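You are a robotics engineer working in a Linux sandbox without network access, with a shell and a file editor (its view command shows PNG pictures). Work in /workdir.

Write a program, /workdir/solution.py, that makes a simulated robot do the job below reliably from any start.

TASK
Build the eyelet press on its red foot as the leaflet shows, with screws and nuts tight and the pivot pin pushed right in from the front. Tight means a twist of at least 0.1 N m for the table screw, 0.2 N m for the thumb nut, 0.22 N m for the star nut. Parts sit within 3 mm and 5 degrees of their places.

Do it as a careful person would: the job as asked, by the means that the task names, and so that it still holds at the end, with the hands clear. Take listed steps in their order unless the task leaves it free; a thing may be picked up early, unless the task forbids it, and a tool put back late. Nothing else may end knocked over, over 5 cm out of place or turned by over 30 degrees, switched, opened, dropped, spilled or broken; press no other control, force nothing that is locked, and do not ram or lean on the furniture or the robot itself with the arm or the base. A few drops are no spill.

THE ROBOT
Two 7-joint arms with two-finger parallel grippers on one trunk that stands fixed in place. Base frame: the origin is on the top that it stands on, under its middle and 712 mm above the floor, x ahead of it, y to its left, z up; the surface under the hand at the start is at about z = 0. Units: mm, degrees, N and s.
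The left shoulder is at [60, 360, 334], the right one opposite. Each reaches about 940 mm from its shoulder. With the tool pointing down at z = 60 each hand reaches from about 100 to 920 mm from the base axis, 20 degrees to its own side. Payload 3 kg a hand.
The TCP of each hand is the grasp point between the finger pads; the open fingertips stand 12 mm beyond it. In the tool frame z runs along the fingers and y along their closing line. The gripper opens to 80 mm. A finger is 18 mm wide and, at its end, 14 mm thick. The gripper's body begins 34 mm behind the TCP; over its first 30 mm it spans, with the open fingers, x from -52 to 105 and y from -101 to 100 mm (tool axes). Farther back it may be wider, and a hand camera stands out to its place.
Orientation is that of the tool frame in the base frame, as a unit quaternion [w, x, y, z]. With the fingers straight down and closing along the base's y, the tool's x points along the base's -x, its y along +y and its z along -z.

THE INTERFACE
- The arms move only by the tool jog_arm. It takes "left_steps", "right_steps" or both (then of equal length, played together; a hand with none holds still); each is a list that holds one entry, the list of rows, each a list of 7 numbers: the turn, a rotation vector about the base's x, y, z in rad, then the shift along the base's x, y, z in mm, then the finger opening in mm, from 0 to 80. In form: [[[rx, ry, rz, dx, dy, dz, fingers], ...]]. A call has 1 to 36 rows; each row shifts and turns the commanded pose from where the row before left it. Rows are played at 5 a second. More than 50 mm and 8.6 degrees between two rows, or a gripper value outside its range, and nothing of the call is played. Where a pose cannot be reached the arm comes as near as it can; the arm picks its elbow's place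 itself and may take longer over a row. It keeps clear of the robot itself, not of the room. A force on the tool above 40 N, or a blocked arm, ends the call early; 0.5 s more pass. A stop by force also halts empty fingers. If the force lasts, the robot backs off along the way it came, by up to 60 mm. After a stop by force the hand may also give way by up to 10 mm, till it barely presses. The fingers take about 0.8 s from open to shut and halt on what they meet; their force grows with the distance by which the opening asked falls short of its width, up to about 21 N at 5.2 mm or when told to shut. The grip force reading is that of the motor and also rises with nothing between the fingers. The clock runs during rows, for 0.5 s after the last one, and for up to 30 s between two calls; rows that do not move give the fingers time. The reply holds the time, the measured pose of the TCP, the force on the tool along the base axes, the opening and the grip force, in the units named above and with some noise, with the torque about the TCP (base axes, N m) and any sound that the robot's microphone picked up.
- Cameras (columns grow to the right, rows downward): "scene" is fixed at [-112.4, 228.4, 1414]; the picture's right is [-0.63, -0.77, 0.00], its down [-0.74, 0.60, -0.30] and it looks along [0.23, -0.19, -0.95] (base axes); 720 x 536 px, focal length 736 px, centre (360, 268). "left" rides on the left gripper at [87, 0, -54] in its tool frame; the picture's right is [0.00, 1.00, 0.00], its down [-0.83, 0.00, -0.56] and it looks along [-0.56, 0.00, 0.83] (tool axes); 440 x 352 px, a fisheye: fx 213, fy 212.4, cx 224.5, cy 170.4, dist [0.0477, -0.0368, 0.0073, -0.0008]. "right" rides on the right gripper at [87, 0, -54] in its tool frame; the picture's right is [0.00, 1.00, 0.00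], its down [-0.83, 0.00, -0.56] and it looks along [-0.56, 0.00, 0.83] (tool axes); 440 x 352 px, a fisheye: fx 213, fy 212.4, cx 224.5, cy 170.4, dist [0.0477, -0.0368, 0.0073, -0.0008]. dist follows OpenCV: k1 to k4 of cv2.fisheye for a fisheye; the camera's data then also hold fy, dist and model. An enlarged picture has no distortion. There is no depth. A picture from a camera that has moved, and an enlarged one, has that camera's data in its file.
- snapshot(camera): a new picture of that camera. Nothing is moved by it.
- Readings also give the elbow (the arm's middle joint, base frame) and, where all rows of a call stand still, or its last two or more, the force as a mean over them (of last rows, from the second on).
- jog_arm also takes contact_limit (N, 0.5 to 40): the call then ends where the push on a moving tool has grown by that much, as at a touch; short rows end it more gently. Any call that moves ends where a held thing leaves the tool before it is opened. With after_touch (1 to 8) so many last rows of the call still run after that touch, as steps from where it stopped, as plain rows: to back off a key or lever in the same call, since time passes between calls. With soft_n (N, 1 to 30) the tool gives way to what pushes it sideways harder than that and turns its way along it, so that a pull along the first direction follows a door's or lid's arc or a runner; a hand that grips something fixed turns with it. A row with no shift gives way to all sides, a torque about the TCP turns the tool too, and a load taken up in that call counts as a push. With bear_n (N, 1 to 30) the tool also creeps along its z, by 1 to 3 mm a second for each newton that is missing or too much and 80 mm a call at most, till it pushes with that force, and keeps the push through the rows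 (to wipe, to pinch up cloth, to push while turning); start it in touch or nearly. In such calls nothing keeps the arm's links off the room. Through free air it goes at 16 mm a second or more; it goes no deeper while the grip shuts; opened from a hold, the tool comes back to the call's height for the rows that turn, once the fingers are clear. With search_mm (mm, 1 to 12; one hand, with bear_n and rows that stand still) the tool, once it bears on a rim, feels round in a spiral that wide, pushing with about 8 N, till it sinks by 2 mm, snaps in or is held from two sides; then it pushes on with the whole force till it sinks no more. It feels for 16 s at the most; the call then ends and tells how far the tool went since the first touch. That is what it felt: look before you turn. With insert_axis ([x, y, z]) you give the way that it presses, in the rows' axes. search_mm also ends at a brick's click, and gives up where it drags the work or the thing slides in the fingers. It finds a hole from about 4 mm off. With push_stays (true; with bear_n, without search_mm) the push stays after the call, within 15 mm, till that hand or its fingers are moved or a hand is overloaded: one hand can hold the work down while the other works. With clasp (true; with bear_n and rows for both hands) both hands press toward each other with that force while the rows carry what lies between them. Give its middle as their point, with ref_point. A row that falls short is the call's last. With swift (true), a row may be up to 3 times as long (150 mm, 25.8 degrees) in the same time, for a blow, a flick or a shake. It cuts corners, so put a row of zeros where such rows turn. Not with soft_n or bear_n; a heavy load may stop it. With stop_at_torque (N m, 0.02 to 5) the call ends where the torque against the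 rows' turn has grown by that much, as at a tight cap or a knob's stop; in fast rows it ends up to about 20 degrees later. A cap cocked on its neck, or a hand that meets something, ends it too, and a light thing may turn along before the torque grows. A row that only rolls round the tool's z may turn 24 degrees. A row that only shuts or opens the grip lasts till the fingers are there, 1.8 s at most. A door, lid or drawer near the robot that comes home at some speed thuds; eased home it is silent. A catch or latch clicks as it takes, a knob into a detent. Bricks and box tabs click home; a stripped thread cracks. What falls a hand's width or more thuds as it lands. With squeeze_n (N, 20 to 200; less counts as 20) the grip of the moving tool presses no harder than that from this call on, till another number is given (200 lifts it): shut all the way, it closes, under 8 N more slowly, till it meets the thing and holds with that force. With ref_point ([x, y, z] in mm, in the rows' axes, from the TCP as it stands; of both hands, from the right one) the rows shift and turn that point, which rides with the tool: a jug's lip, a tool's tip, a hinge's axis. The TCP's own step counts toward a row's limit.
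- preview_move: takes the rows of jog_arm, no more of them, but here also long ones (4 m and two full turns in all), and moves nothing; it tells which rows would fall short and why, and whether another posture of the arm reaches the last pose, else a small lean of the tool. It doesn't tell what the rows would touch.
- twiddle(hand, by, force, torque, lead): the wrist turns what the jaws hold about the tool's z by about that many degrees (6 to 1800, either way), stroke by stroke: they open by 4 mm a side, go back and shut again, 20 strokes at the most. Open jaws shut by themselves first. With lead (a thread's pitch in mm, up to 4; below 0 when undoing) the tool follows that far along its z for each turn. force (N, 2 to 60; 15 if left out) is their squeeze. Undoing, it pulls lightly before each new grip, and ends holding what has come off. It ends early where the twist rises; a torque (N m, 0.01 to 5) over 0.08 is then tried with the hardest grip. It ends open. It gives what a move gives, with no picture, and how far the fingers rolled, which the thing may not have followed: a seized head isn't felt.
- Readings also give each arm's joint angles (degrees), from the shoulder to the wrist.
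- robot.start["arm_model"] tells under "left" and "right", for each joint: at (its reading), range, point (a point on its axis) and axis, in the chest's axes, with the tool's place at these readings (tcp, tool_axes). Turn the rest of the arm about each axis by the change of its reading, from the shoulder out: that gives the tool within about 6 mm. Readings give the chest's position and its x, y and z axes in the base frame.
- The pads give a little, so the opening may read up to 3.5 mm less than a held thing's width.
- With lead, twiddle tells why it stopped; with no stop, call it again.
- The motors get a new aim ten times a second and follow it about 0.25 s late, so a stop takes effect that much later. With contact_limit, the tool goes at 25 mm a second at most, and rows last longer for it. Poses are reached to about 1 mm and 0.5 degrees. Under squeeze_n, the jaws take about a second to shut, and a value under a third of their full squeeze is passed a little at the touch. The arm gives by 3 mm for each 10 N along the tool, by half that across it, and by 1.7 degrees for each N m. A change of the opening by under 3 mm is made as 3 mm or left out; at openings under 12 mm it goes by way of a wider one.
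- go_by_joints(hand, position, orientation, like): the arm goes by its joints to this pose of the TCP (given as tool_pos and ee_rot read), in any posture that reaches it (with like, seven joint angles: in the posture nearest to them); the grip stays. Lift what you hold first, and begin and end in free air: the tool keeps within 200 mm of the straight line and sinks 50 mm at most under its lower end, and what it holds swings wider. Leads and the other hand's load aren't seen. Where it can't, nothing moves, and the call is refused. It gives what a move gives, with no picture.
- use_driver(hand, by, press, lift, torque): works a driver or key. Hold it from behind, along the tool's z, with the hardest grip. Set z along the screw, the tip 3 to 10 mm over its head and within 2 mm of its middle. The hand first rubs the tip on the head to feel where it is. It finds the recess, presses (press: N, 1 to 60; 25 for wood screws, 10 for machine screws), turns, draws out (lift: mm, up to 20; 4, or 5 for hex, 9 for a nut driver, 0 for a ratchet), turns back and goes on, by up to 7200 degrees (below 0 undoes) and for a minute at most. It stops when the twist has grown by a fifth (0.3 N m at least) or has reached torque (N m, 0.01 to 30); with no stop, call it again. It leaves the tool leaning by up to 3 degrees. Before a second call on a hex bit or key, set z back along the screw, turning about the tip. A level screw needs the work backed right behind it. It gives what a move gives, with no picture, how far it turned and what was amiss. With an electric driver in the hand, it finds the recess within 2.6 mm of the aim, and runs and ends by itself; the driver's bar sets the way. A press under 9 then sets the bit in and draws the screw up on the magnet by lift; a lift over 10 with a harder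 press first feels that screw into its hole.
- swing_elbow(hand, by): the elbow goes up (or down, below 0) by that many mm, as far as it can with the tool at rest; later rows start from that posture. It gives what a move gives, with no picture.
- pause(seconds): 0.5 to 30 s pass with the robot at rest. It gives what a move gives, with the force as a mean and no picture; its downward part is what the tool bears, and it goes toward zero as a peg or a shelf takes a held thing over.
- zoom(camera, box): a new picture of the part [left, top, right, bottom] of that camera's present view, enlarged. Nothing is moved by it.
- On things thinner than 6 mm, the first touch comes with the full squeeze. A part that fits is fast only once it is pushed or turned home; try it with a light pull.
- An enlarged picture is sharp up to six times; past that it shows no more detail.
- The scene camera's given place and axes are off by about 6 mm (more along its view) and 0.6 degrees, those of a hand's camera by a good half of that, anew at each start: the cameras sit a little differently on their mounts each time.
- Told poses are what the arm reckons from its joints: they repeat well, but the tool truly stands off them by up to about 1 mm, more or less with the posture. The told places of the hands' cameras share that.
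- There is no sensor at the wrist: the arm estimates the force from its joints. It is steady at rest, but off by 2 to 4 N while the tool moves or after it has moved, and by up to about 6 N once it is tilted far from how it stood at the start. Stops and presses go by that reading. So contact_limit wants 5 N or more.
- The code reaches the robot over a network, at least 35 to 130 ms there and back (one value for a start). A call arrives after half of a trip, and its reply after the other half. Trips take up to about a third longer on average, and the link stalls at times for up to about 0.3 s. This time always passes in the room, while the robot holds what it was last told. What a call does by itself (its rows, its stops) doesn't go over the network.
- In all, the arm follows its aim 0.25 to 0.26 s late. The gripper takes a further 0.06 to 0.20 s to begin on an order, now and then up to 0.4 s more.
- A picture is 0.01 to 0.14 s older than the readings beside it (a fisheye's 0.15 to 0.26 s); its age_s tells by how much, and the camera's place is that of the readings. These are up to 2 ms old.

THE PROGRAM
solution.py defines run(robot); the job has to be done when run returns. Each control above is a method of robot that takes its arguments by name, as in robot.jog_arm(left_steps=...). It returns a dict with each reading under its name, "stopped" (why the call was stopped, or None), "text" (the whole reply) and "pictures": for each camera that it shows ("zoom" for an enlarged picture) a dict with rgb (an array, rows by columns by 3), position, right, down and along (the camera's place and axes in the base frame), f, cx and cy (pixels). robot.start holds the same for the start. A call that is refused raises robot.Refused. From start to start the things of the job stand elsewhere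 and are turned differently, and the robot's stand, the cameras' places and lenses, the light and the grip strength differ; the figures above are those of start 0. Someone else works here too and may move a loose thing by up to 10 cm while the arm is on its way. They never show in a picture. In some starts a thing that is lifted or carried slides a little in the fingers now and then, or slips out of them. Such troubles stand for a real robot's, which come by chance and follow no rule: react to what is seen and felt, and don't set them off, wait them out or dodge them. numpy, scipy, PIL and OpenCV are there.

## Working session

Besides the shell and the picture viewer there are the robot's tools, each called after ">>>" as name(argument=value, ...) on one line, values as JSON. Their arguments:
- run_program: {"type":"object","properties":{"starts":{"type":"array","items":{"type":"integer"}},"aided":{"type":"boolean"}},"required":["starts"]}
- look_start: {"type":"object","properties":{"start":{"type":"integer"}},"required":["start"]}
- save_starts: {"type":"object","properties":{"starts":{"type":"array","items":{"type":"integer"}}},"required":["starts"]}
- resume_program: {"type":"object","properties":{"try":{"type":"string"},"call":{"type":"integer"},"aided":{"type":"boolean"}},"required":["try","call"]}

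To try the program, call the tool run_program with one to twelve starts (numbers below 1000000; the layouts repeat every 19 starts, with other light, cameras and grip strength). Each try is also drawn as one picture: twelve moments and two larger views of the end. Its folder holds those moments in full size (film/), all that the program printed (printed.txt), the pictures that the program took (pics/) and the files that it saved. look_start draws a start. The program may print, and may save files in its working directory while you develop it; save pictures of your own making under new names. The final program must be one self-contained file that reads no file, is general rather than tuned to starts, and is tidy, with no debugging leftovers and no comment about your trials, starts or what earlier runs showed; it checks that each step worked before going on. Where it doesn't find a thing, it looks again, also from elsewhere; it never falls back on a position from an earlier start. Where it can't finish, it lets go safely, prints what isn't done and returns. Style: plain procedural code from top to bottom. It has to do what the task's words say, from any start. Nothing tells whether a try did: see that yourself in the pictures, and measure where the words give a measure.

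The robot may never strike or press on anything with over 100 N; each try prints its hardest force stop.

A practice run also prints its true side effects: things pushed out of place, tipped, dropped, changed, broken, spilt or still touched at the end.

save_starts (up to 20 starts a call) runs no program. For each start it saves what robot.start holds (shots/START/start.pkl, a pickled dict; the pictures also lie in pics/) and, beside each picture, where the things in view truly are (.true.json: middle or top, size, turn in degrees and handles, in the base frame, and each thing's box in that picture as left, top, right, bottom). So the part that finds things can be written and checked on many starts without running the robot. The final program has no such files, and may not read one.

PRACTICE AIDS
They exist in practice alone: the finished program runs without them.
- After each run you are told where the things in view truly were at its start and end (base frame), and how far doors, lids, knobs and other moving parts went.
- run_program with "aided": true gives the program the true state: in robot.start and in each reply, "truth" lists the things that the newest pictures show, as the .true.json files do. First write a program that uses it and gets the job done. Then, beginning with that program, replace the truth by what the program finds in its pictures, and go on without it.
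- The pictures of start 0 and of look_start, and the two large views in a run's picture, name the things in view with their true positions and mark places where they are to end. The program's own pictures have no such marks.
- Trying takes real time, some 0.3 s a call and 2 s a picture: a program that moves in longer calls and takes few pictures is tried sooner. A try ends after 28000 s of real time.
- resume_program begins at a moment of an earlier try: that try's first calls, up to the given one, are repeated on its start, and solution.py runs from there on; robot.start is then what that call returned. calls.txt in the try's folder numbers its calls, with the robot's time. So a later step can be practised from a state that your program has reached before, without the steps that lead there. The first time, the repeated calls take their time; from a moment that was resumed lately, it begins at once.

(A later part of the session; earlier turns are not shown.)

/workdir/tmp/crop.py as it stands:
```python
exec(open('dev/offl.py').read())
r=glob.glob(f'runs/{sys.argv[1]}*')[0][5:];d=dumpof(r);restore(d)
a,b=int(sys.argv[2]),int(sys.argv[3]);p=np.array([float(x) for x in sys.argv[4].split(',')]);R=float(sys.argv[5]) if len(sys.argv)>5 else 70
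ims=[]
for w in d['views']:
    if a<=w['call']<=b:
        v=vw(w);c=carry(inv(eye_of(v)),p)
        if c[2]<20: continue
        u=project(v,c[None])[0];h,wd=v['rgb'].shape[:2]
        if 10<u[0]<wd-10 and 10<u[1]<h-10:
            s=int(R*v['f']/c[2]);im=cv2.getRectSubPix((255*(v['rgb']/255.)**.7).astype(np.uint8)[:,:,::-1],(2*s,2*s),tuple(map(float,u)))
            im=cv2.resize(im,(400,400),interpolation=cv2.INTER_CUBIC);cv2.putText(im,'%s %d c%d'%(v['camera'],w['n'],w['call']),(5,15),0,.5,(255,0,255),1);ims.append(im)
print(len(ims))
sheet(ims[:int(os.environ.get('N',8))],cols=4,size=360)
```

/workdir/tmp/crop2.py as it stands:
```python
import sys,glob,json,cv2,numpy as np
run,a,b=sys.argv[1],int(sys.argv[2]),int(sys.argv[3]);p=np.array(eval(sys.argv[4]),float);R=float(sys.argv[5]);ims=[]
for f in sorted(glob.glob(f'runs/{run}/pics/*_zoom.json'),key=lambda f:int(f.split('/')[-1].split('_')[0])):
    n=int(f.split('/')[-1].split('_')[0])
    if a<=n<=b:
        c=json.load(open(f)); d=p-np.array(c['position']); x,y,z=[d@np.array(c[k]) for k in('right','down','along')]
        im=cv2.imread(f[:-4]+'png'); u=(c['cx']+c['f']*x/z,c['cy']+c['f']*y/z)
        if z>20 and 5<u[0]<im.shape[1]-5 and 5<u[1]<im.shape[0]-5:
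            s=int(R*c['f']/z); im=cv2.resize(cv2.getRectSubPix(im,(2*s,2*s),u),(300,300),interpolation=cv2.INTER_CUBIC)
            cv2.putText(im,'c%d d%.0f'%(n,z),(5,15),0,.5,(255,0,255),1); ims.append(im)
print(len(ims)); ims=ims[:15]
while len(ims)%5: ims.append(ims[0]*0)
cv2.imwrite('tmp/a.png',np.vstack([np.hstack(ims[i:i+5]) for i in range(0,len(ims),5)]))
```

```bash
cd /workdir && grep -n "anvil" runs/038_start59/log.txt | sed -n 1,40p | cut -c1-190; echo; grep -n "anvil" runs/072_start131/log.txt | awk -F'[][ ]' '$2>=1195' | head -14 | cut -c1-190; cat dev/drop.py; ls -d runs/04[3-9]* runs/05* runs/06[0-4]*| tr '\n' ' '
```

```text
29:[138 93s]    found anvil (236.4 -391.9 0.1 | 0.1 0.0 0.0) 0.74 0.26 0.18 0.17
52:[251 215s]    fit anvil [114, 158, 101, 144, 130]  d [ 0.07  0.54 -0.  ] [-0. -0. -0.] score 0.59 sight 4.00
74:[378 332s]    fit anvil [204, 177, 237, 220]  d [ 0.33 -0.02 -0.  ] [-0.   -0.   -0.01] score 0.59 sight 3.00
110:[545 504s]    fit anvil [280, 297, 267, 312, 327]  d [-0.08  0.    0.  ] [0.   0.   0.01] score 0.67 sight 4.00
144:[721 706s]    fit anvil [373, 417, 360, 403, 389]  d [ 0.    0.48 -0.  ] [-0. -0.  0.] score 0.58 sight 4.00
157:[807 737s]    fit anvil [457, 430, 486, 473, 490]  d [ 0.34 -0.12 -0.  ] [ 0.  0. -0.] score 0.65 sight 4.00
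170:[895 774s]    fit anvil [518, 535, 505, 550, 565]  d [-0.11  0.01  0.  ] [0.   0.   0.01] score 0.64 sight 4.00
184:[979 810s]    fit anvil [593, 637, 580, 623, 609]  d [ 0.03  0.46 -0.  ] [-0.  0. -0.] score 0.62 sight 4.00
202:[1088 879s]    fit anvil [680, 653, 713, 696]  d [ 0.2  -0.07 -0.  ] [-0.  0. -0.] score 0.61 sight 3.00
228:[1233 1023s]    fit anvil [752, 765, 739, 784, 799, 769]  d [-0.05  0.01  0.  ] [0.   0.   0.01] score 0.63 sight 5.00
241:[1317 1059s]    fit anvil [827, 871, 814, 857, 856, 843]  d [ 0.06  0.47 -0.  ] [-0.  0. -0.] score 0.59 sight 5.00
254:[1403 1090s]    fit anvil [911, 884, 944, 927]  d [ 0.3  -0.09 -0.  ] [ 0. -0. -0.] score 0.60 sight 3.00
268:[1491 1123s]    fit anvil [972, 989, 959, 1004, 1019]  d [-0.1   0.09  0.  ] [-0.    0.    0.01] score 0.64 sight 4.00
277:[1494 1145s] TROUBLE mount anvil no free way for the left arm
281:[1562 1168s]    fit anvil [1047, 1078, 1034, 1064]  d [ 0.21  0.51 -0.  ] [-0.  0. -0.] score 0.63 sight 4.00
290:[1566 1199s]    fit anvil [1084]  d [ 0.23  0.48 -0.01] [ 0.    0.   -0.03] score 0.69 sight 1.00
291:[1568 1206s]    fit anvil [1085]  d [-0.58 -0.21 -0.01] [-0.   -0.    0.02] score 0.58 sight 1.00
292:[1577 1218s]    fit anvil [1086] hold d [-0.16  0.08  0.  ] [-0.   -0.02  0.  ] score 0.55 sight 0.50
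294:[1578 1219s] TROUBLE mount anvil the right hand was stopped: stopped in row 5 (right hand): the held thing left the tool; the commanded pose is now the measured one
306:[1667 1256s] MARK search anvil
307:[1667 1256s]    found anvil (178.4 -478.6 4.6 | 57.8 76.0 0.0) 0.69 0.56 0.41 0.29 0.23 0.22 0.21 0.16 0.14 0.11
308:[1678 1278s]    found anvil (178.1 -477.4 4.4 | 56.6 76.0 0.0) 0.65 0.32 0.30 0.29 0.20 0.18
309:[1678 1278s] EXAMINE anvil [ 188.33 -464.88   10.73] views 1162 1164 0.59 (178.0 -477.3 4.3 | 56.5 76.0 0.0) 0.56 (178.1 -476.9 3.3 | 56.1 73.4 0.1)
310:[1678 1278s] RESULT anvil ('(178.0 -477.3 4.3 | -123.5 -76.0 -0.0)', array([ 188.24, -463.73,   10.43]))
311:[1678 1278s] TROUBLE mount anvil no way to take the anvil
315:[1768 1321s]    fit anvil [1185, 1165, 1198, 1212, 1227]  d [-0.26 -0.34  0.  ] [-0.    0.    0.03] score 0.64 sight 4.00
324:[1768 1321s] TROUBLE mount anvil no way to take the anvil
328:[1852 1357s]    fit anvil [1260, 1299, 1240, 1272, 1285]  d [-0.3   0.14 -0.  ] [-0.    0.   -0.05] score 0.60 sight 4.00
337:[1852 1357s] TROUBLE mount anvil no way to take the anvil

394:[1199 1615s]    fit anvil [528]  d [-0.11  0.33 -0.01] [ 0.   -0.   -0.07] score 0.78 sight 1.00
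395:[1201 1620s]    fit anvil [529]  d [-0.02 -0.45 -0.02] [-0.   -0.    0.02] score 0.68 sight 1.00
396:[1205 1626s]    fit anvil [530] hold d [0.4  0.03 0.01] [-0.    0.01  0.  ] score 0.54 sight 0.45
398:[1206 1628s] take anvil <left tilt 0 cost 1 3 wait -45 at (194.5 -100.6 33.5 | -179.6 -0.3 0.3) top [ 195. -101.  158.]> RAISED Blocked('the left hand was stopped: stopped in row 5 (left
399:[1206 1628s] TROUBLE mount anvil the left hand was stopped: stopped in row 5 (left hand): the held thing left the tool; the commanded pose is now the measured one
411:[1296 1664s] MARK search anvil
412:[1296 1664s]    found anvil (285.4 -656.3 4.7 | 59.7 76.0 0.0) 0.16 0.14 0.10 0.08 0.04 0.01 0.00 0.00 0.00 0.00
413:[1306 1688s]    found anvil (323.4 -427.8 -0.6 | 0.0 0.0 -0.0) 0.11 0.00
414:[1306 1688s]    found anvil (337.5 -410.8 18.5 | 0.0 0.0 -0.0) 0.22 0.16 0.12 0.12 0.09 0.08
415:[1306 1688s] EXAMINE anvil [ 316.04 -408.31   17.09] views 606 608 0.21 (337.9 -410.6 19.0 | 0.0 0.0 -0.0) 0.17 (337.5 -430.9 19.0 | -0.0 0.0 0.0)
416:[1319 1713s] EXAMINE anvil [ 196.15 -100.45   17.  ] views 609 611 0.00 (194.6 -99.9 0.0 | 0.3 0.3 -0.3) 0.00 (195.3 -99.8 0.0 | -0.1 -0.0 -0.0)
417:[1334 1737s] EXAMINE anvil [200.64 152.62  13.43] views 612 614 0.00 (188.9 139.8 6.7 | -129.8 -73.8 -1.0) 0.00 (188.9 139.8 6.7 | -129.8 -73.8 -1.0)
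418:[1349 1765s] EXAMINE anvil [ 333.96 -232.66   24.5 ] views 615 617 0.00 (334.0 -233.9 28.5 | -90.1 0.0 -0.0) 0.00 (334.4 -233.0 21.5 | -90.1 0.0 -0.0)
419:[1349 1765s] RESULT anvil False
DROPPED = {}
def maybe_drop(hand, phase):
    if hand not in state['held']: return
    name = state['held'][hand][0]
    if 'rng' not in DROPPED: DROPPED['rng'] = np.random.default_rng(int(abs(state['things']['foot'][0, 3]) * 1000))
    rng = DROPPED['rng']
    if name not in DROPPED: DROPPED[name] = rng.choice(['lift', 'over'], p=[.8, .2]) if name in DROPS and name not in state.get('dropped', []) else None
    return DROPPED[name] == phase and name
def do_drop(hand, name):
    DROPPED[name] = None; state.setdefault('dropped', []).append(name)
    log('DROP', name, pp(tool(hand) @ state['held'][hand][1]))
    v = DROPPED['rng'].normal(size=6) * [.03, .03, .03, 5, 5, 2]
    jog(hand, [[*v, state['width'][hand] + 6]] * 3 + [STILL] * 3); set_fingers(hand, 0)
    raise Blocked('dropped on purpose')
_go_out, _go_in = go_out, go_in
def go_out(plan):
    hand = plan['hand']; name = maybe_drop(hand, 'lift')
    if name:
        start = [tool(hand), *plan['corners']][-1]; careful(hand, start)
        careful(hand, frame(DROPPED['rng'].uniform(.15, 1) * (plan['top'] - start)[:3, 3]) @ start); do_drop(hand, name)
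    _go_out(plan)
def go_in(plan, bend):
    hand = plan['hand']; name = maybe_drop(hand, 'over')
    if name: do_drop(hand, name)
    _go_in(plan, bend)
DROPS = list(SEATS)
def work():
    tries, trouble, index = [0] * len(STEPS), None, 0
    while steps_left():
        try:
            if tries[index] >= 5 and index not in state['done']:
                if state['held'] and tries[index] > 7 or STEPS[index][1] in ('arm', 'tube', 'parts'): return
                if not state['held']: state['done'].add(index); state['things'][STEPS[index][1]] = frame((0, 0, -500)); state['placed'].append(STEPS[index][1]); SECURED_BY.pop(STEPS[index][1], 0); print('SKIPPED', STEPS[index][1]); log('SKIPPED')
            if sum(tries) > 50: return
            if trouble: recover(trouble, tries[index])
            trouble, index = None, steps_left()[0]
            action, name = STEPS[index]
            action(name); state['done'].add(index); mark(action.__name__ + ' ' + name)
        except (Trouble, state['robot'].Refused) as caught:
            trouble = caught; tries[index] += 1
            if 'purpose' not in str(trouble): print(f'{STEPS[index][1]}: {str(trouble)[:60]}')
            log('TROUBLE', STEPS[index][0].__name__, STEPS[index][1], trouble); mark('trouble')
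runs/043_start96 runs/044_start96 runs/045_start96 runs/046_start96 runs/047_start100 runs/047_start101 runs/047_start103 runs/047_start96 runs/047_start97 runs/047_start99 runs/048_start107 runs/049_start103 runs/050_start103 runs/051_start103 runs/052_start103 runs/053_start103 runs/054_start103 runs/055_start103 runs/056_start73 runs/057_start73 runs/058_start73 runs/059_start73 runs/060_start73 runs/061_start73 runs/062_start108 runs/062_start109 runs/062_start110 runs/062_start111 runs/062_start112 runs/062_start113 runs/062_start114 runs/063_start114 runs/064_start114 
```

```bash
cd /workdir && cat > solution.py <<'E'
def show(r):
    print(r.get('clock'), r.get('left_tool_pos'), r.get('left_width'), r.get('stopped'), [(t.get('name'), [v for k, v in t.items() if k not in ('name', 'box')]) for t in r.get('truth') or [] if 'anvil' in t.get('name', '')], [l for l in r['text'].splitlines() if 'heard' in l])
def run(robot):
    show(robot.start)
    show(robot.jog_arm(left_steps=[[[0, 0, 0, 0, 0, 5, 0]] * 5], contact_limit=25))
    for k in range(6):
        show(robot.snapshot(camera='left'))
    for k in range(8):
        robot.pause(seconds=.5 + k * .5)
        show(robot.snapshot(camera='left'))
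    show(robot.snapshot(camera='scene'))
E
```

```text
(no output)
```

>>> resume_program(try="076_start154", call=602, aided=true)

```text
start 154: the program ran to its end; ended at 914 s after 24 calls; force stops 0; side effects: ep anvil is still touched; picture: runs/077_start154/film.png
truly, at the start (base frame, mm): press table middle [32.0, 171.0, 4.0], turned 75.0 degrees; eyelet anvil middle [236.0, -392.0, 17.0], turned 49.0 degrees; edge guide middle [279.0, 117.0, 9.0], turned 91.0 degrees; spacer tube middle [246.0, 242.0, 30.0], turned 84.0 degrees; press arm middle [362.0, 179.0, 39.0], turned 1.0 degrees; clamp collar middle [202.0, 181.0, 4.0], turned -177.0 degrees; return spring middle [176.0, 242.0, 13.0], turned -123.0 degrees; press ram middle [395.0, -369.0, 52.0], turned -90.0 degrees; press lever middle [366.0, -469.0, 11.0], turned 35.0 degrees; pivot pin middle [299.0, -366.0, 20.0], turned -90.0 degrees; table screw middle [395.0, -224.0, 19.0], turned -90.0 degrees; table screw middle [395.0, -267.0, 19.0], turned -90.0 degrees; thumb nut middle [195.0, -198.0, 8.0], turned -66.0 degrees; star nut middle [101.0, -214.0, 8.0], turned 10.0 degrees; desk fan vanes middle [414.0, 394.0, 265.0], turned to 0.0 degrees (shut 0.0, open 180.0); desk fan plug middle [685.0, 180.0, 160.0], turned -90.0 degrees
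truly, at the end (base frame, mm): press table middle [334.0, 15.0, 24.0], turned -90.0 degrees; eyelet anvil middle [237.0, -392.0, 42.0], turned 49.0 degrees; edge guide middle [279.0, 117.0, 9.0], turned 91.0 degrees; spacer tube middle [246.0, 242.0, 30.0], turned 84.0 degrees; press arm middle [362.0, 179.0, 39.0], turned 1.0 degrees; clamp collar middle [202.0, 181.0, 4.0], turned -177.0 degrees; return spring middle [176.0, 242.0, 13.0], turned -123.0 degrees; press ram middle [395.0, -369.0, 52.0], turned -90.0 degrees; press lever middle [366.0, -469.0, 11.0], turned 35.0 degrees; pivot pin middle [299.0, -366.0, 20.0], turned -90.0 degrees; thumb nut middle [195.0, -198.0, 8.0], turned -66.0 degrees; star nut middle [101.0, -214.0, 8.0], turned 10.0 degrees; parts holder middle [343.0, -297.0, 18.0], turned -90.0 degrees; left lasted sandal middle [11.0, -661.0, 35.0], turned 3.0 degrees; left shoe last middle [11.0, -663.0, 36.0], turned 3.0 degrees; heel strap middle [-40.0, -665.0, 53.0], turned to 0.0 degrees (shut 0.0, open 150.0)
truly, parts that move: desk fan vanes turns from 0 (shut) to 180 (open) degrees: 0 at the start, 0 to 0 on the way, 0 at the end; desk fan speed dial turns from 0 (shut) to 120 (open) degrees: 0 at the start, 0 to 0 on the way, 0 at the end; heel strap turns from 0 (shut) to 150 (open) degrees: 0 at the start, 0 to 0 on the way, 0 at the end
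889.5 [237.2, -391.8, 37.4] 19.1 None [('eyelet anvil', [[237.0, -392.0, 17.0], [20.0, 20.0, 34.0], 49.0, 1, [0.0, 34.0]])] []
891.1 [236.9, -391.9, 62.6] 19.1 None [('eyelet anvil', [[237.0, -392.0, 42.0], [20.0, 20.0, 34.0], 49.0, 1, [25.0, 60.0]])] []
None None None None [('eyelet anvil', [[237.0, -392.0, 42.0], [20.0, 20.0, 34.0], 49.0, 1, [25.0, 60.0]])] []
None None None None [('eyelet anvil', [[237.0, -392.0, 42.0], [20.0, 20.0, 34.0], 49.0, 1, [25.0, 60.0]])] []
None None None None [('eyelet anvil', [[237.0, -392.0, 42.0], [20.0, 20.0, 34.0], 49.0, 1, [25.0, 60.0]])] []
None None None None [('eyelet anvil', [[237.0, -392.0, 42.0], [20.0, 20.0, 34.0], 49.0, 1, [25.0, 60.0]])] []
None None None None [('eyelet anvil', [[237.0, -392.0, 42.0], [20.0, 20.0, 34.0], 49.0, 1, [25.0, 60.0]])] []
None None None None [('eyelet anvil', [[237.0, -392.0, 42.0], [20.0, 20.0, 34.0], 49.0, 1, [25.0, 60.0]])] []
None None None None [('eyelet anvil', [[237.0, -392.0, 42.0], [20.0, 20.0, 34.0], 49.0, 1, [25.0, 60.0]])] []
None None None None [('eyelet anvil', [[237.0, -392.0, 42.0], [20.0, 20.0, 34.0], 49.0, 1, [25.0, 60.0]])] []
None None None None [('eyelet anvil', [[237.0, -392.0, 42.0], [20.0, 20.0, 34.0], 49.0, 1, [25.0, 60.0]])] []
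None None None None [('eyelet anvil', [[237.0, -392.0, 42.0], [20.0, 20.0, 34.0], 49.0, 1, [25.0, 60.0]])] []
None None None None [('eyelet anvil', [[237.0, -392.0, 42.0], [20.0, 20.0, 34.0], 49.0, 1, [25.0, 60.0]])] []
None None None None [('eyelet anvil', [[237.0, -392.0, 42.0], [20.0, 20.0, 34.0], 49.0, 1, [25.0, 60.0]])] []
None None None None [('eyelet anvil', [[237.0, -392.0, 42.0], [20.0, 20.0, 34.0], 49.0, 1, [25.0, 60.0]])] []
None None None None [('eyelet anvil', [[237.0, -392.0, 42.0], [20.0, 20.0, 34.0], 49.0, 1, [25.0, 60.0]])] []
None None None None [('eyelet anvil', [[237.0, -392.0, 42.0], [20.0, 20.0, 34.0], 49.0, 1, [25.0, 60.0]])] []
```

```bash
cd /workdir && cp final_candidate2.py solution.py && N=4 python tmp/crop.py 041_start83 914 1100 438,-102,0 45 && cp tmp/a.png tmp/b.png && N=4 python tmp/crop.py 072_start131 1206 1320 195,-100,0 45 && python -c "
import cv2,numpy as np
cv2.imwrite('tmp/a.png',np.vstack([cv2.imread('tmp/b.png'),cv2.imread('tmp/a.png')]))"; sed -n '914,935p' runs/041_start83/calls.txt | tr '\n' ';'; echo; sed -n '1206,1228p' runs/072_start131/calls.txt | tr '\n' ';'
```

```text
35
26
914 1359.7 s jog_arm;915 1364.9 s jog_arm;916 1366.5 s jog_arm;917 1368.9 s go_by_joints;918 1370.6 s go_by_joints;919 1373.0 s go_by_joints;920 1373.0 s zoom;921 1373.2 s zoom;922 1373.6 s zoom;923 1373.7 s zoom;924 1373.9 s zoom;925 1374.0 s zoom;926 1374.2 s zoom;927 1374.3 s zoom;928 1374.5 s zoom;929 1374.7 s zoom;930 1374.8 s zoom;931 1375.0 s zoom;932 1375.1 s zoom;933 1375.3 s zoom;934 1375.4 s zoom;935 1375.6 s zoom;
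1206 1628.3 s jog_arm;1207 1633.3 s jog_arm;1208 1634.8 s jog_arm;1209 1636.9 s go_by_joints;1210 1639.0 s go_by_joints;1211 1639.1 s zoom;1212 1639.2 s zoom;1213 1639.3 s zoom;1214 1639.4 s zoom;1215 1639.5 s zoom;1216 1639.6 s zoom;1217 1639.7 s zoom;1218 1639.8 s zoom;1219 1639.9 s zoom;1220 1640.0 s zoom;1221 1640.2 s zoom;1222 1640.3 s zoom;1223 1640.4 s zoom;1224 1640.5 s zoom;1225 1640.6 s zoom;1226 1640.7 s zoom;1227 1641.0 s zoom;1228 1641.1 s zoom;
```

View /workdir/tmp/a.png

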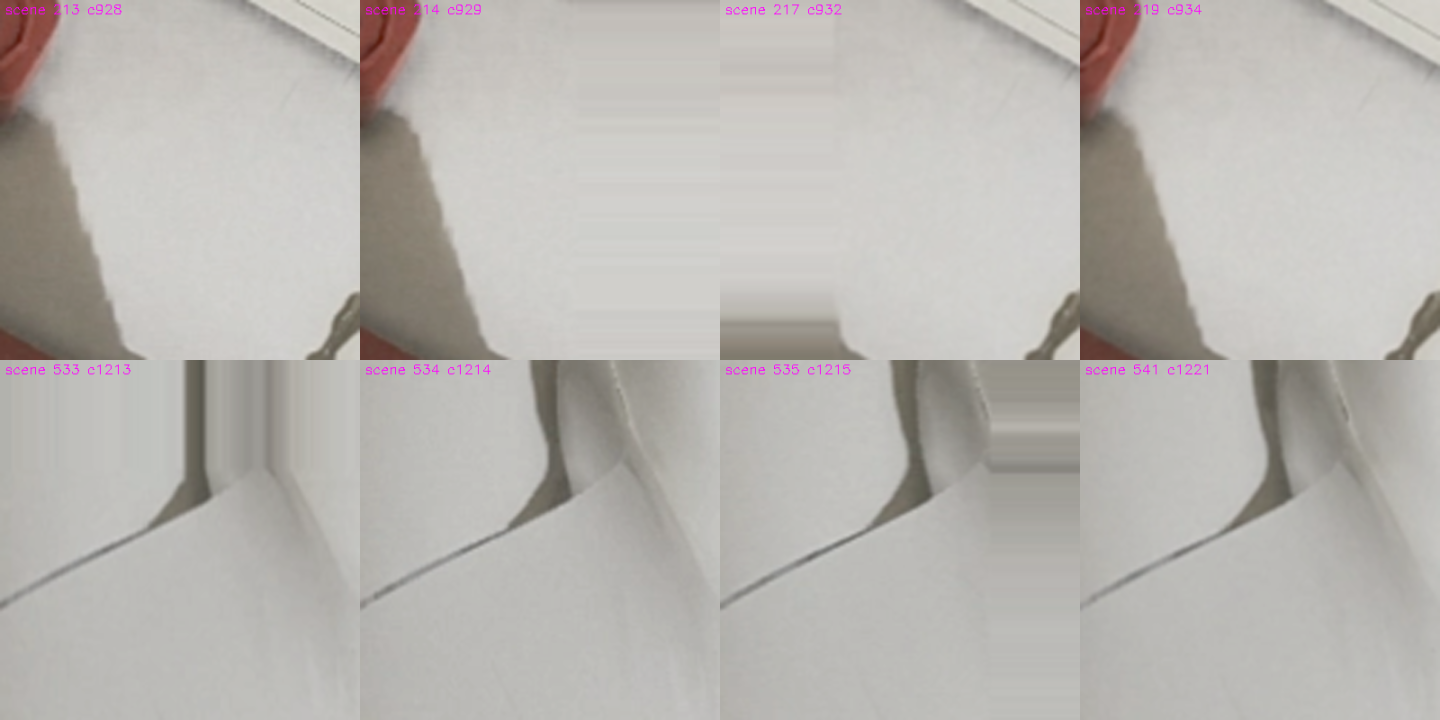

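```bash
cd /workdir && cmp solution.py runs/076_start155/solution.py && echo same file
```

```text
same file
```

>>> run_program(starts=[161,162,163,164])

```text
start 161: the program ran to its end; ended at 3605 s after 2306 calls; force stops 0; side effects: none; picture: runs/078_start161/film.png
truly, at the start (base frame, mm): press table middle [288.0, 127.0, 4.0], turned 21.0 degrees; eyelet anvil middle [140.0, -246.0, 17.0], turned 98.0 degrees; edge guide middle [175.0, 153.0, 9.0], turned -6.0 degrees; spacer tube middle [177.0, 234.0, 30.0], turned 12.0 degrees; press arm middle [503.0, 208.0, 39.0], turned 7.0 degrees; clamp collar middle [269.0, 357.0, 4.0], turned 65.0 degrees; return spring middle [116.0, 155.0, 13.0], turned 40.0 degrees; press ram middle [413.0, -321.0, 52.0], turned -81.0 degrees; press lever middle [308.0, -458.0, 11.0], turned -1.0 degrees; pivot pin middle [318.0, -334.0, 20.0], turned -81.0 degrees; table screw middle [390.0, -178.0, 19.0], turned -81.0 degrees; table screw middle [397.0, -221.0, 19.0], turned -81.0 degrees; thumb nut middle [159.0, -183.0, 8.0], turned 108.0 degrees; star nut middle [181.0, -307.0, 8.0], turned -74.0 degrees; desk fan plug middle [685.0, 180.0, 160.0], turned -90.0 degrees; leaflet middle [573.0, -158.0, 133.0], turned -93.0 degrees
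truly, at the end (base frame, mm): press table middle [334.0, 15.0, 24.0], turned 90.0 degrees; eyelet anvil middle [334.0, 15.0, 25.0], turned 7.0 degrees; edge guide middle [335.0, -44.0, 29.0], turned -91.0 degrees; spacer tube middle [334.0, -102.0, 50.0], turned 90.0 degrees; press arm middle [334.0, -44.0, 119.0], turned -90.0 degrees; return spring middle [334.0, 14.0, 115.0], turned -136.0 degrees; press ram middle [335.0, 14.0, 94.0], turned 45.0 degrees; press lever middle [334.0, 24.0, 145.0], turned -90.0 degrees; pivot pin middle [333.0, -35.0, 145.0], turned -90.0 degrees; table screw middle [334.0, 43.0, 21.0], turned 51.0 degrees; table screw middle [334.0, -13.0, 21.0], turned -155.0 degrees; thumb nut middle [334.0, -48.0, 38.0], turned 118.0 degrees; star nut middle [334.0, -102.0, 118.0], turned -116.0 degrees; desk fan vanes middle [412.0, 392.0, 265.0], turned to 0.7 degrees (shut 0.0, open 180.0)
truly, parts that move: desk fan vanes turns from 0 (shut) to 180 (open) degrees: 0 at the start, 0 to 0.7 on the way, 0.7 at the end; desk fan speed dial turns from 0 (shut) to 120 (open) degrees: 0 at the start, 0 to 0 on the way, 0 at the end
screw1: the left hand was stopped: stopped in row 26 (left hand): the held thing left the tool; the commanded pose is now the measured one
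thumb nut: tightened with 0.37 N m
arm: the fingers met something at the arm
spring: the right hand was stopped: stopped in row 8 (right hand): the held thing left the tool; the commanded pose is now the measured one
star: the left hand was stopped: stopped in row 13 (left hand): the held thing left the tool; the commanded pose is now the measured one
star: the star is not where it was
star nut: tightened with 0.55 N m

start 162: the program ran to its end; ended at 2613 s after 1650 calls; force stops 0; side effects: none; picture: runs/078_start162/film.png
truly, at the start (base frame, mm): press table middle [274.0, 165.0, 4.0], turned -12.0 degrees; eyelet anvil middle [247.0, -388.0, 17.0], turned -93.0 degrees; spacer tube middle [520.0, 258.0, 30.0], turned -174.0 degrees; press arm middle [418.0, 187.0, 39.0], turned -88.0 degrees; clamp collar middle [227.0, 251.0, 4.0], turned 116.0 degrees; return spring middle [188.0, 167.0, 13.0], turned -95.0 degrees; press ram middle [391.0, -288.0, 52.0], turned -97.0 degrees; press lever middle [533.0, -342.0, 11.0], turned 172.0 degrees; pivot pin middle [296.0, -274.0, 20.0], turned -97.0 degrees; table screw middle [408.0, -144.0, 19.0], turned -97.0 degrees; table screw middle [403.0, -186.0, 19.0], turned -97.0 degrees; star nut middle [203.0, -278.0, 8.0], turned -41.0 degrees; desk fan vanes middle [414.0, 444.0, 265.0], turned to 0.0 degrees (shut 0.0, open 180.0); desk fan plug middle [685.0, 230.0, 160.0], turned -90.0 degrees; leaflet middle [579.0, -64.0, 133.0], turned -87.0 degrees; desk fan middle [455.0, 451.0, 200.0], turned -80.0 degrees
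truly, at the end (base frame, mm): press table middle [335.0, 65.0, 24.0], turned 90.0 degrees; eyelet anvil middle [334.0, 65.0, 25.0], turned -153.0 degrees; edge guide middle [334.0, 6.0, 29.0], turned -90.0 degrees; spacer tube middle [334.0, -52.0, 50.0], turned -3.0 degrees; press arm middle [335.0, 6.0, 119.0], turned -90.0 degrees; clamp collar middle [334.0, -53.0, 106.0], turned 81.0 degrees; return spring middle [335.0, 64.0, 115.0], turned 68.0 degrees; press ram middle [336.0, 64.0, 94.0], turned -46.0 degrees; press lever middle [335.0, 74.0, 145.0], turned -90.0 degrees; pivot pin middle [334.0, 14.0, 145.0], turned -91.0 degrees; table screw middle [334.0, 93.0, 21.0], turned -12.0 degrees; table screw middle [334.0, 37.0, 21.0], turned 143.0 degrees; thumb nut middle [334.0, 2.0, 38.0], turned -160.0 degrees; star nut middle [334.0, -52.0, 118.0], turned 92.0 degrees; desk fan vanes middle [414.0, 444.0, 265.0], turned to 0.0 degrees (shut 0.0, open 180.0)
truly, parts that move: desk fan vanes turns from 0 (shut) to 180 (open) degrees: 0 at the start, 0 to 0 on the way, 0 at the end; desk fan speed dial turns from 0 (shut) to 120 (open) degrees: 0 at the start, 0 to 0 on the way, 0 at the end
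thumb nut: tightened with 0.33 N m
collar: the fingers missed the collar
star nut: tightened with 0.53 N m
pin: the left hand was stopped: stopped in row 5 (left hand): the force on the tool changed by as much as was asked; the commanded pose now lies on the row's line, as far along as the tool got

start 163: the program ran to its end; ended at 2349 s after 1515 calls; force stops 0; side effects: none; picture: runs/078_start163/film.png
truly, at the start (base frame, mm): press table middle [287.0, 182.0, 4.0], turned -87.0 degrees; eyelet anvil middle [551.0, -283.0, 17.0], turned -38.0 degrees; edge guide middle [201.0, 175.0, 9.0], turned -29.0 degrees; spacer tube middle [256.0, 319.0, 30.0], turned -69.0 degrees; press arm middle [392.0, 214.0, 39.0], turned -85.0 degrees; clamp collar middle [240.0, 389.0, 4.0], turned 60.0 degrees; return spring middle [193.0, 249.0, 13.0], turned -69.0 degrees; press ram middle [400.0, -306.0, 52.0], turned -99.0 degrees; press lever middle [408.0, -406.0, 11.0], turned -32.0 degrees; pivot pin middle [306.0, -290.0, 20.0], turned -99.0 degrees; table screw middle [422.0, -163.0, 19.0], turned -99.0 degrees; table screw middle [415.0, -206.0, 19.0], turned -99.0 degrees; thumb nut middle [222.0, -148.0, 8.0], turned -99.0 degrees; star nut middle [226.0, -226.0, 8.0], turned -92.0 degrees; desk fan vanes middle [414.0, 444.0, 265.0], turned to 0.0 degrees (shut 0.0, open 180.0); leaflet middle [564.0, -20.0, 133.0], turned -89.0 degrees
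truly, at the end (base frame, mm): press table middle [334.0, 65.0, 24.0], turned 90.0 degrees; eyelet anvil middle [334.0, 65.0, 25.0], turned 112.0 degrees; edge guide middle [334.0, 7.0, 29.0], turned -90.0 degrees; spacer tube middle [334.0, -52.0, 50.0], turned -1.0 degrees; press arm middle [334.0, 6.0, 119.0], turned -90.0 degrees; clamp collar middle [334.0, -52.0, 106.0], turned 83.0 degrees; return spring middle [334.0, 65.0, 115.0], turned 49.0 degrees; press ram middle [334.0, 64.0, 94.0], turned -45.0 degrees; press lever middle [334.0, 73.0, 145.0], turned -90.0 degrees; pivot pin middle [333.0, 14.0, 145.0], turned -90.0 degrees; table screw middle [334.0, 93.0, 21.0], turned -170.0 degrees; table screw middle [334.0, 37.0, 21.0], turned 109.0 degrees; thumb nut middle [334.0, 2.0, 38.0], turned -165.0 degrees; star nut middle [334.0, -52.0, 118.0], turned 154.0 degrees; desk fan vanes middle [414.0, 444.0, 265.0], turned to 0.0 degrees (shut 0.0, open 180.0)
truly, parts that move: desk fan vanes turns from 0 (shut) to 180 (open) degrees: 0 at the start, 0 to 0 on the way, 0 at the end; desk fan speed dial turns from 0 (shut) to 120 (open) degrees: 0 at the start, 0 to 0 on the way, 0 at the end
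thumb nut: tightened with 0.39 N m
star nut: tightened with 0.55 N m
lever: the fingers met something at the lever

start 164: the program ran to its end; ended at 2972 s after 1909 calls; force stops 0; side effects: none; picture: runs/078_start164/film.png
truly, at the start (base frame, mm): press table middle [274.0, 81.0, 4.0], turned -4.0 degrees; eyelet anvil middle [302.0, -508.0, 17.0], turned 62.0 degrees; edge guide middle [281.0, 237.0, 9.0], turned -80.0 degrees; press arm middle [379.0, 93.0, 39.0], turned 102.0 degrees; clamp collar middle [163.0, 113.0, 4.0], turned 30.0 degrees; return spring middle [260.0, 355.0, 13.0], turned 70.0 degrees; press ram middle [396.0, -417.0, 52.0], turned -90.0 degrees; press lever middle [449.0, -454.0, 11.0], turned -89.0 degrees; pivot pin middle [300.0, -415.0, 20.0], turned -90.0 degrees; table screw middle [396.0, -272.0, 19.0], turned -90.0 degrees; table screw middle [396.0, -315.0, 19.0], turned -90.0 degrees; thumb nut middle [201.0, -249.0, 8.0], turned 68.0 degrees; star nut middle [176.0, -354.0, 8.0], turned -103.0 degrees; desk fan plug middle [685.0, 130.0, 160.0], turned -90.0 degrees; desk fan vanes middle [414.0, 343.0, 265.0], turned to 0.0 degrees (shut 0.0, open 180.0); leaflet middle [582.0, -175.0, 133.0], turned -93.0 degrees
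truly, at the end (base frame, mm): press table middle [334.0, -35.0, 24.0], turned 90.0 degrees; eyelet anvil middle [334.0, -35.0, 25.0], turned -148.0 degrees; edge guide middle [334.0, -94.0, 29.0], turned -90.0 degrees; spacer tube middle [334.0, -152.0, 50.0], turned -91.0 degrees; press arm middle [334.0, -94.0, 119.0], turned -90.0 degrees; clamp collar middle [334.0, -153.0, 106.0], turned 7.0 degrees; return spring middle [334.0, -35.0, 115.0], turned 165.0 degrees; press ram middle [334.0, -36.0, 94.0], turned -150.0 degrees; press lever middle [334.0, -27.0, 145.0], turned -89.0 degrees; pivot pin middle [333.0, -85.0, 145.0], turned -90.0 degrees; thumb nut middle [334.0, -98.0, 38.0], turned -24.0 degrees; star nut middle [334.0, -152.0, 118.0], turned 58.0 degrees; desk fan vanes middle [414.0, 343.0, 265.0], turned to 0.0 degrees (shut 0.0, open 180.0)
truly, parts that move: desk fan vanes turns from 0 (shut) to 180 (open) degrees: 0 at the start, 0 to 0 on the way, 0 at the end; desk fan speed dial turns from 0 (shut) to 120 (open) degrees: 0 at the start, 0 to 0 on the way, 0 at the end
guide: the right hand was stopped: stopped in row 10 (right hand): the held thing left the tool; the commanded pose is now the measured one
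thumb nut: tightened with 0.43 N m
collar: the right hand was stopped: stopped in row 4 (right hand): the held thing left the tool; the commanded pose is now the measured one
spring: the spring is not in its seat
star nut: tightened with 0.55 N m
```

View /workdir/runs/078_start161/film.png

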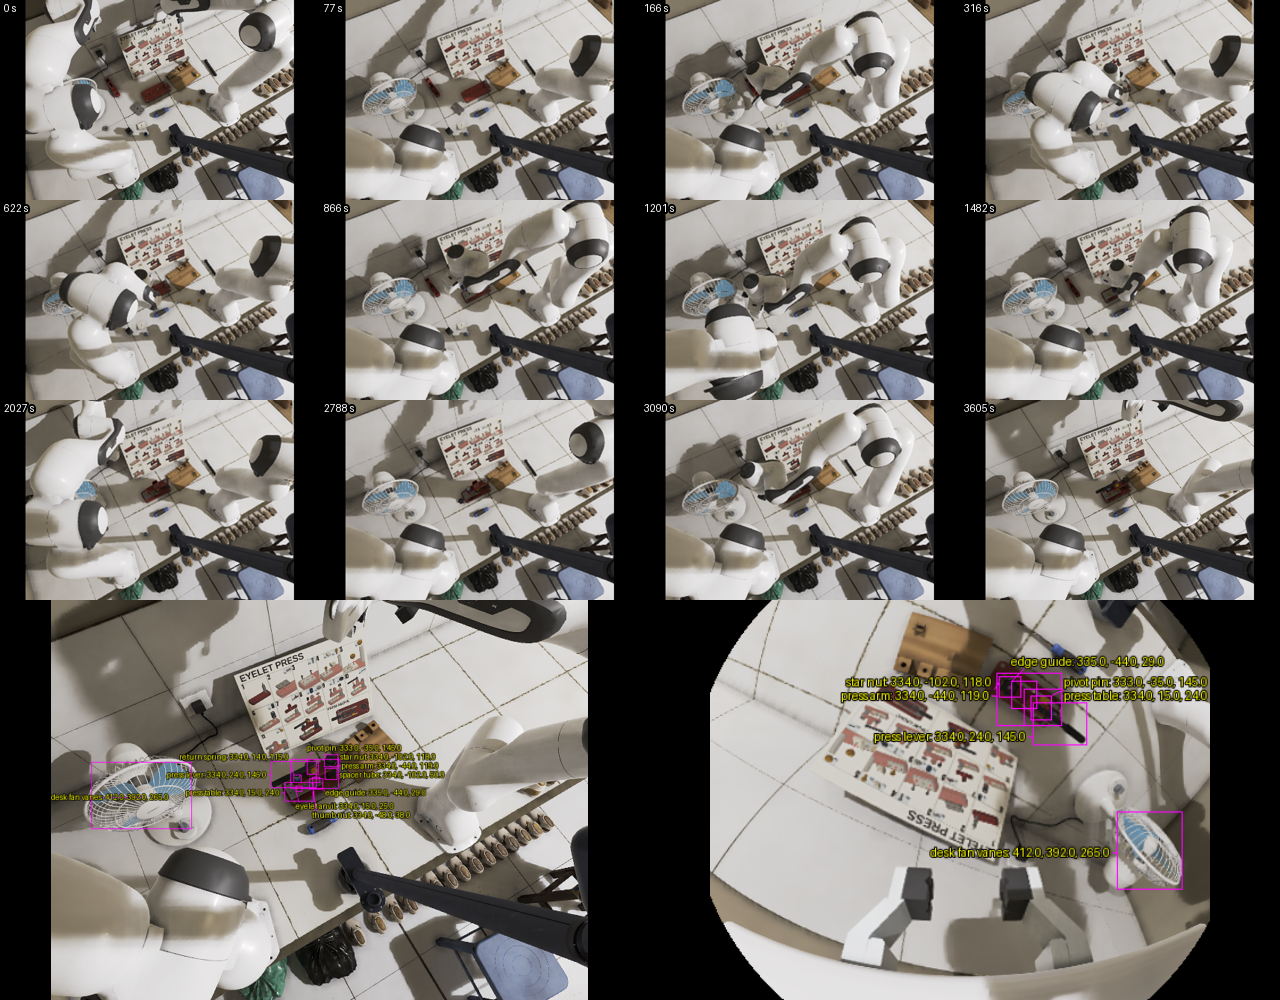

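View /workdir/runs/078_start164/film.png

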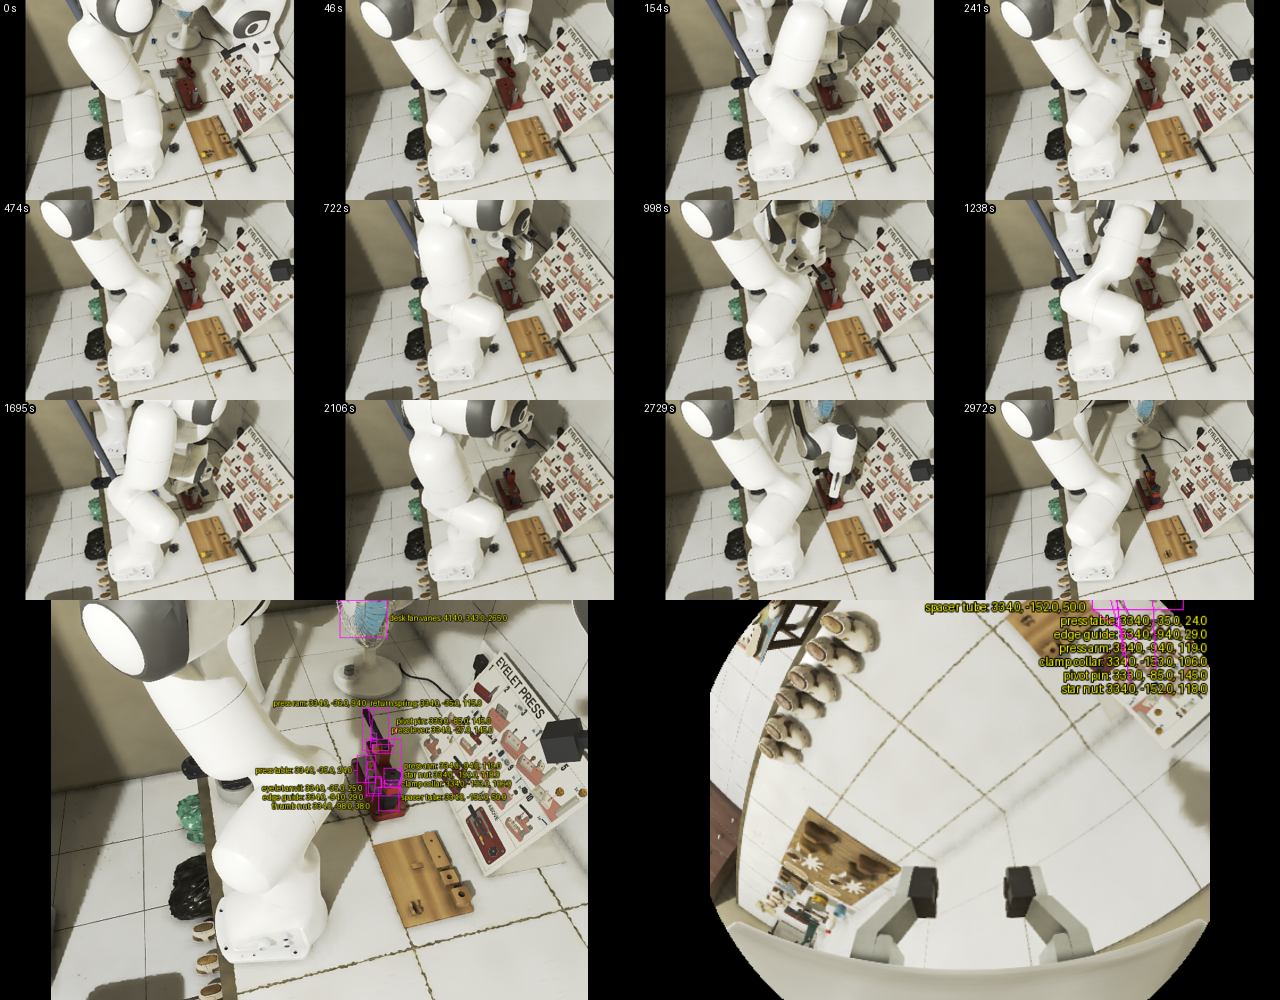

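```bash
cd /workdir && cmp solution.py runs/078_start164/solution.py && echo same file && cat dev/drive.py && for s in 161 164; do ls runs/078_start$s/pics | sed 's/_.*//' | sort -n | tail -1; done
```

```text
same file
REAR, TIP_DOWN = frame((-80, 0, 0), tilt=90), frame((0, 0, 101), tilt=90)
SCREW_TWIST = .45


def leaves_rear_free(grip):
    return upright(grip) and hands_gap((grip, 33), (REAR, 33)) > 5


def from_behind(hand):
    return state['held'][hand][1][2, 0] > .9


def get_driver():
    """Gives the hand that holds the driver from behind."""
    hand = holder('driver') or fetch('driver', [], suits=leaves_rear_free)
    if not from_behind(hand):
        mark('held driver')
        state['first grip'] = inv(state['held'][hand][1]), state['width'][hand]
        hand_over(hand, REAR, 33)
        mark('passed driver')
    return holder('driver')


def shaft_end(views):
    """The pixel at which the driver ends, from the edges that stay put in pictures with different backgrounds."""
    slopes = [sum(dot(slope, slope) for slope in (cv2.Sobel(view['tone'], cv2.CV_32F, *order) for order in ((1, 0), (0, 1))))
              / (4 * view['grain']) ** 2 for view in views]
    lasting = np.sqrt(np.sort(slopes, axis=0)[1])
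    for least in (7, 10, 14, 5):
        mask = cv2.morphologyEx(np.uint8(lasting > least), cv2.MORPH_CLOSE, np.ones((1, 25)))
        count, labels, stats, _ = cv2.connectedComponentsWithStats(cv2.morphologyEx(mask, cv2.MORPH_OPEN, np.ones((41, 15))))
        if count > 1:
            rows, columns = np.nonzero(labels == 1 + stats[1:, cv2.CC_STAT_AREA].argmax())
            end = columns[rows < rows.min() + 20]
            if 4.5 < len(end) / 20 * 245 / views[0]['f'] < 8.3:
                return np.array([np.median(end) + .5, rows.min() + 2])
    raise Trouble('the tip of the driver is not to be seen')


def see_tip(hand):
    """Sees how the driver, held from behind, leans in the fingers."""
    start, views, length = tool(hand), [], np.linalg.norm(carry(state['held'][hand][1], (101, 0, 0)))
    for shift in disc(30, sides=5):
        glide(hand, start @ frame((*shift, 0)), contact_limit=10)
        views += pictures(hand, carry(tool(hand), (0, 0, 181)), 55)
    eye = state['lens'][hand]['place'] @ state['mount'][hand]
    ray = unit(eye[:3, :3] @ np.r_[(shaft_end(views) - views[0]['centre']) / views[0]['f'], 1])
    ahead = -ray @ eye[:3, 3]
    tip = eye[:3, 3] + ray * (ahead + np.sqrt(length ** 2 + ahead ** 2 - eye[:3, 3] @ eye[:3, 3]))
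    log('TIP', views[-1]['n'], tip)
    state['held'][hand] = 'driver', nudge([0, 0, 0, *np.degrees(np.cross(UP, tip / length))]) @ frame((0, 0, length - 101), tilt=-90)


def touch_with_tip(hand, place, within):
    """Lowers the upright driver onto a place; gives how far above it the tip seems to have stopped."""
    target = seen_shift(hand, 'foot', place[:3, 3]) @ place @ TIP_DOWN @ inv(state['held'][hand][1])
    careful(hand, raised(target, 22))
    careful(hand, raised(target, within))
    line_up(hand, raised(target, within), .4)
    advance(hand, -UP, 2 * within + 2, 6)
    return (tool(hand) - target)[2, 3]


def turn_driver(hand):
    """Presses the bit on a screw's head and turns it, till the twist has grown or the wrist has had its turn. Tells which."""
    before = read(hand, 'ft_torque')[2]
    jog(hand, [STILL] * 5, bear_n=10)
    idle, twists, growth = (before + read(hand, 'ft_torque')[2]) / 2, [0, 0], 0
    while len(twists) < 22 and growth < SCREW_TWIST:
        jog(hand, [[0, 0, -np.radians(5), 0, 0, 0]] * 2 + [STILL] * 2, bear_n=10)
        twists.append(read(hand, 'ft_torque')[2] - idle)
        growth = np.mean(twists[-2:]) - min(0, np.median(twists[:-2]))
    log('   turns', np.array(twists), read(hand, 'width'))
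    jog(hand, [[0, 0, np.radians(2.5), 0, 0, 2]] * 6)
    return growth >= SCREW_TWIST


def drive_once(name):
    """Sets the bit on a screw and gives it the wrist's whole turn at the most. Tells if the screw got tight."""
    hand, foot = get_driver(), state['things']['foot']
    head = foot @ frame((SEATS[name][1][0, 3], 0, 32))
    plan = bring(hand, [(0, head @ frame(yaw=yaw) @ TIP_DOWN) for yaw in ANY_WAY], [frame(roll=roll) for roll in range(0, 201, 50)], 40)
    head = plan['place'] @ inv(TIP_DOWN)
    see_tip(hand)
    longer = touch_with_tip(hand, frame(carry(foot, (0, 16, 28)) - head[:3, 3]) @ head, 10)
    log('longer', longer)
    state['held'][hand] = 'driver', state['held'][hand][1] @ frame((longer, 0, 0))
    careful(hand, raised(tool(hand), 44), limit=20)
    careful(hand, raised(head, 40) @ TIP_DOWN @ inv(state['held'][hand][1]))
    see_tip(hand)
    touch_with_tip(hand, head, 3.5)
    tight = turn_driver(hand)
    careful(hand, raised(tool(hand), (plan['top'] - tool(hand))[2, 3]), 2, 20)
    return tight


def drive(name):
    """Tightens a screw that has been run down: the bit turns on the head till it drops in and the twist has grown."""
    if not any(drive_once(name) for _ in range(3)):
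        raise Trouble(f'{name} did not get tight')


def put_back(name):
    """Lays the driver where it was taken from, or beside that place."""
    if name not in state['homes']:
        return
    home, others = state['homes'][name], cKDTree(points_of(without(state['things'], name)))
    strayed = (state['first seen'].get(name, home) - home)[:3, 3] * [1, 1, 0]
    home = frame(unit(strayed) * min(np.linalg.norm(strayed) / 2, 35)) @ home
    if name in state['things'] and alike(state['things'][name], home, 30, 15):
        return
    places = [(np.hypot(*shift) / 3, frame((*shift, 0)) @ home) for shift in [(0, 0), *disc(30, sides=6), *disc(60, sides=8)]]
    goals = [(cost, place) for cost, place in places if others.query(points_of({name: place}))[0].min() > 3]
    goals.append((np.linalg.norm(strayed) / 3, state['homes'][name]))
    hand = holder(name) or fetch(name, goals)
    if from_behind(hand):
        hand_over(hand, *state['first grip'])
    try:
        set_down(holder(name), goals)
    except NoWay:
        put_aside(holder(name))
        set_down(fetch(name, goals), goals)
2376
1978
```

```bash
cd /workdir && sed 's/if z>20 and/if 20<z<330 and/; s/ims=ims\[:15\]/ims=[ims[int(i)] for i in np.linspace(0,len(ims)-1,10)]/; s/5<u\[0\]<im.shape\[1\]-5 and 5<u\[1\]<im.shape\[0\]-5/.25<u[0]\/im.shape[1]<.75 and .25<u[1]\/im.shape[0]<.75/' tmp/crop2.py > tmp/crop3.py && python tmp/crop3.py 078_start161 1600 2376 334,-102,106 45 && cp tmp/a.png tmp/b.png && python tmp/crop3.py 078_start164 560 1100 334,-35,30 50 && python -c "
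import cv2,numpy as np
cv2.imwrite('tmp/a.png',np.vstack([cv2.imread('tmp/b.png'),cv2.imread('tmp/a.png')]))"
```

```text
32
31
```

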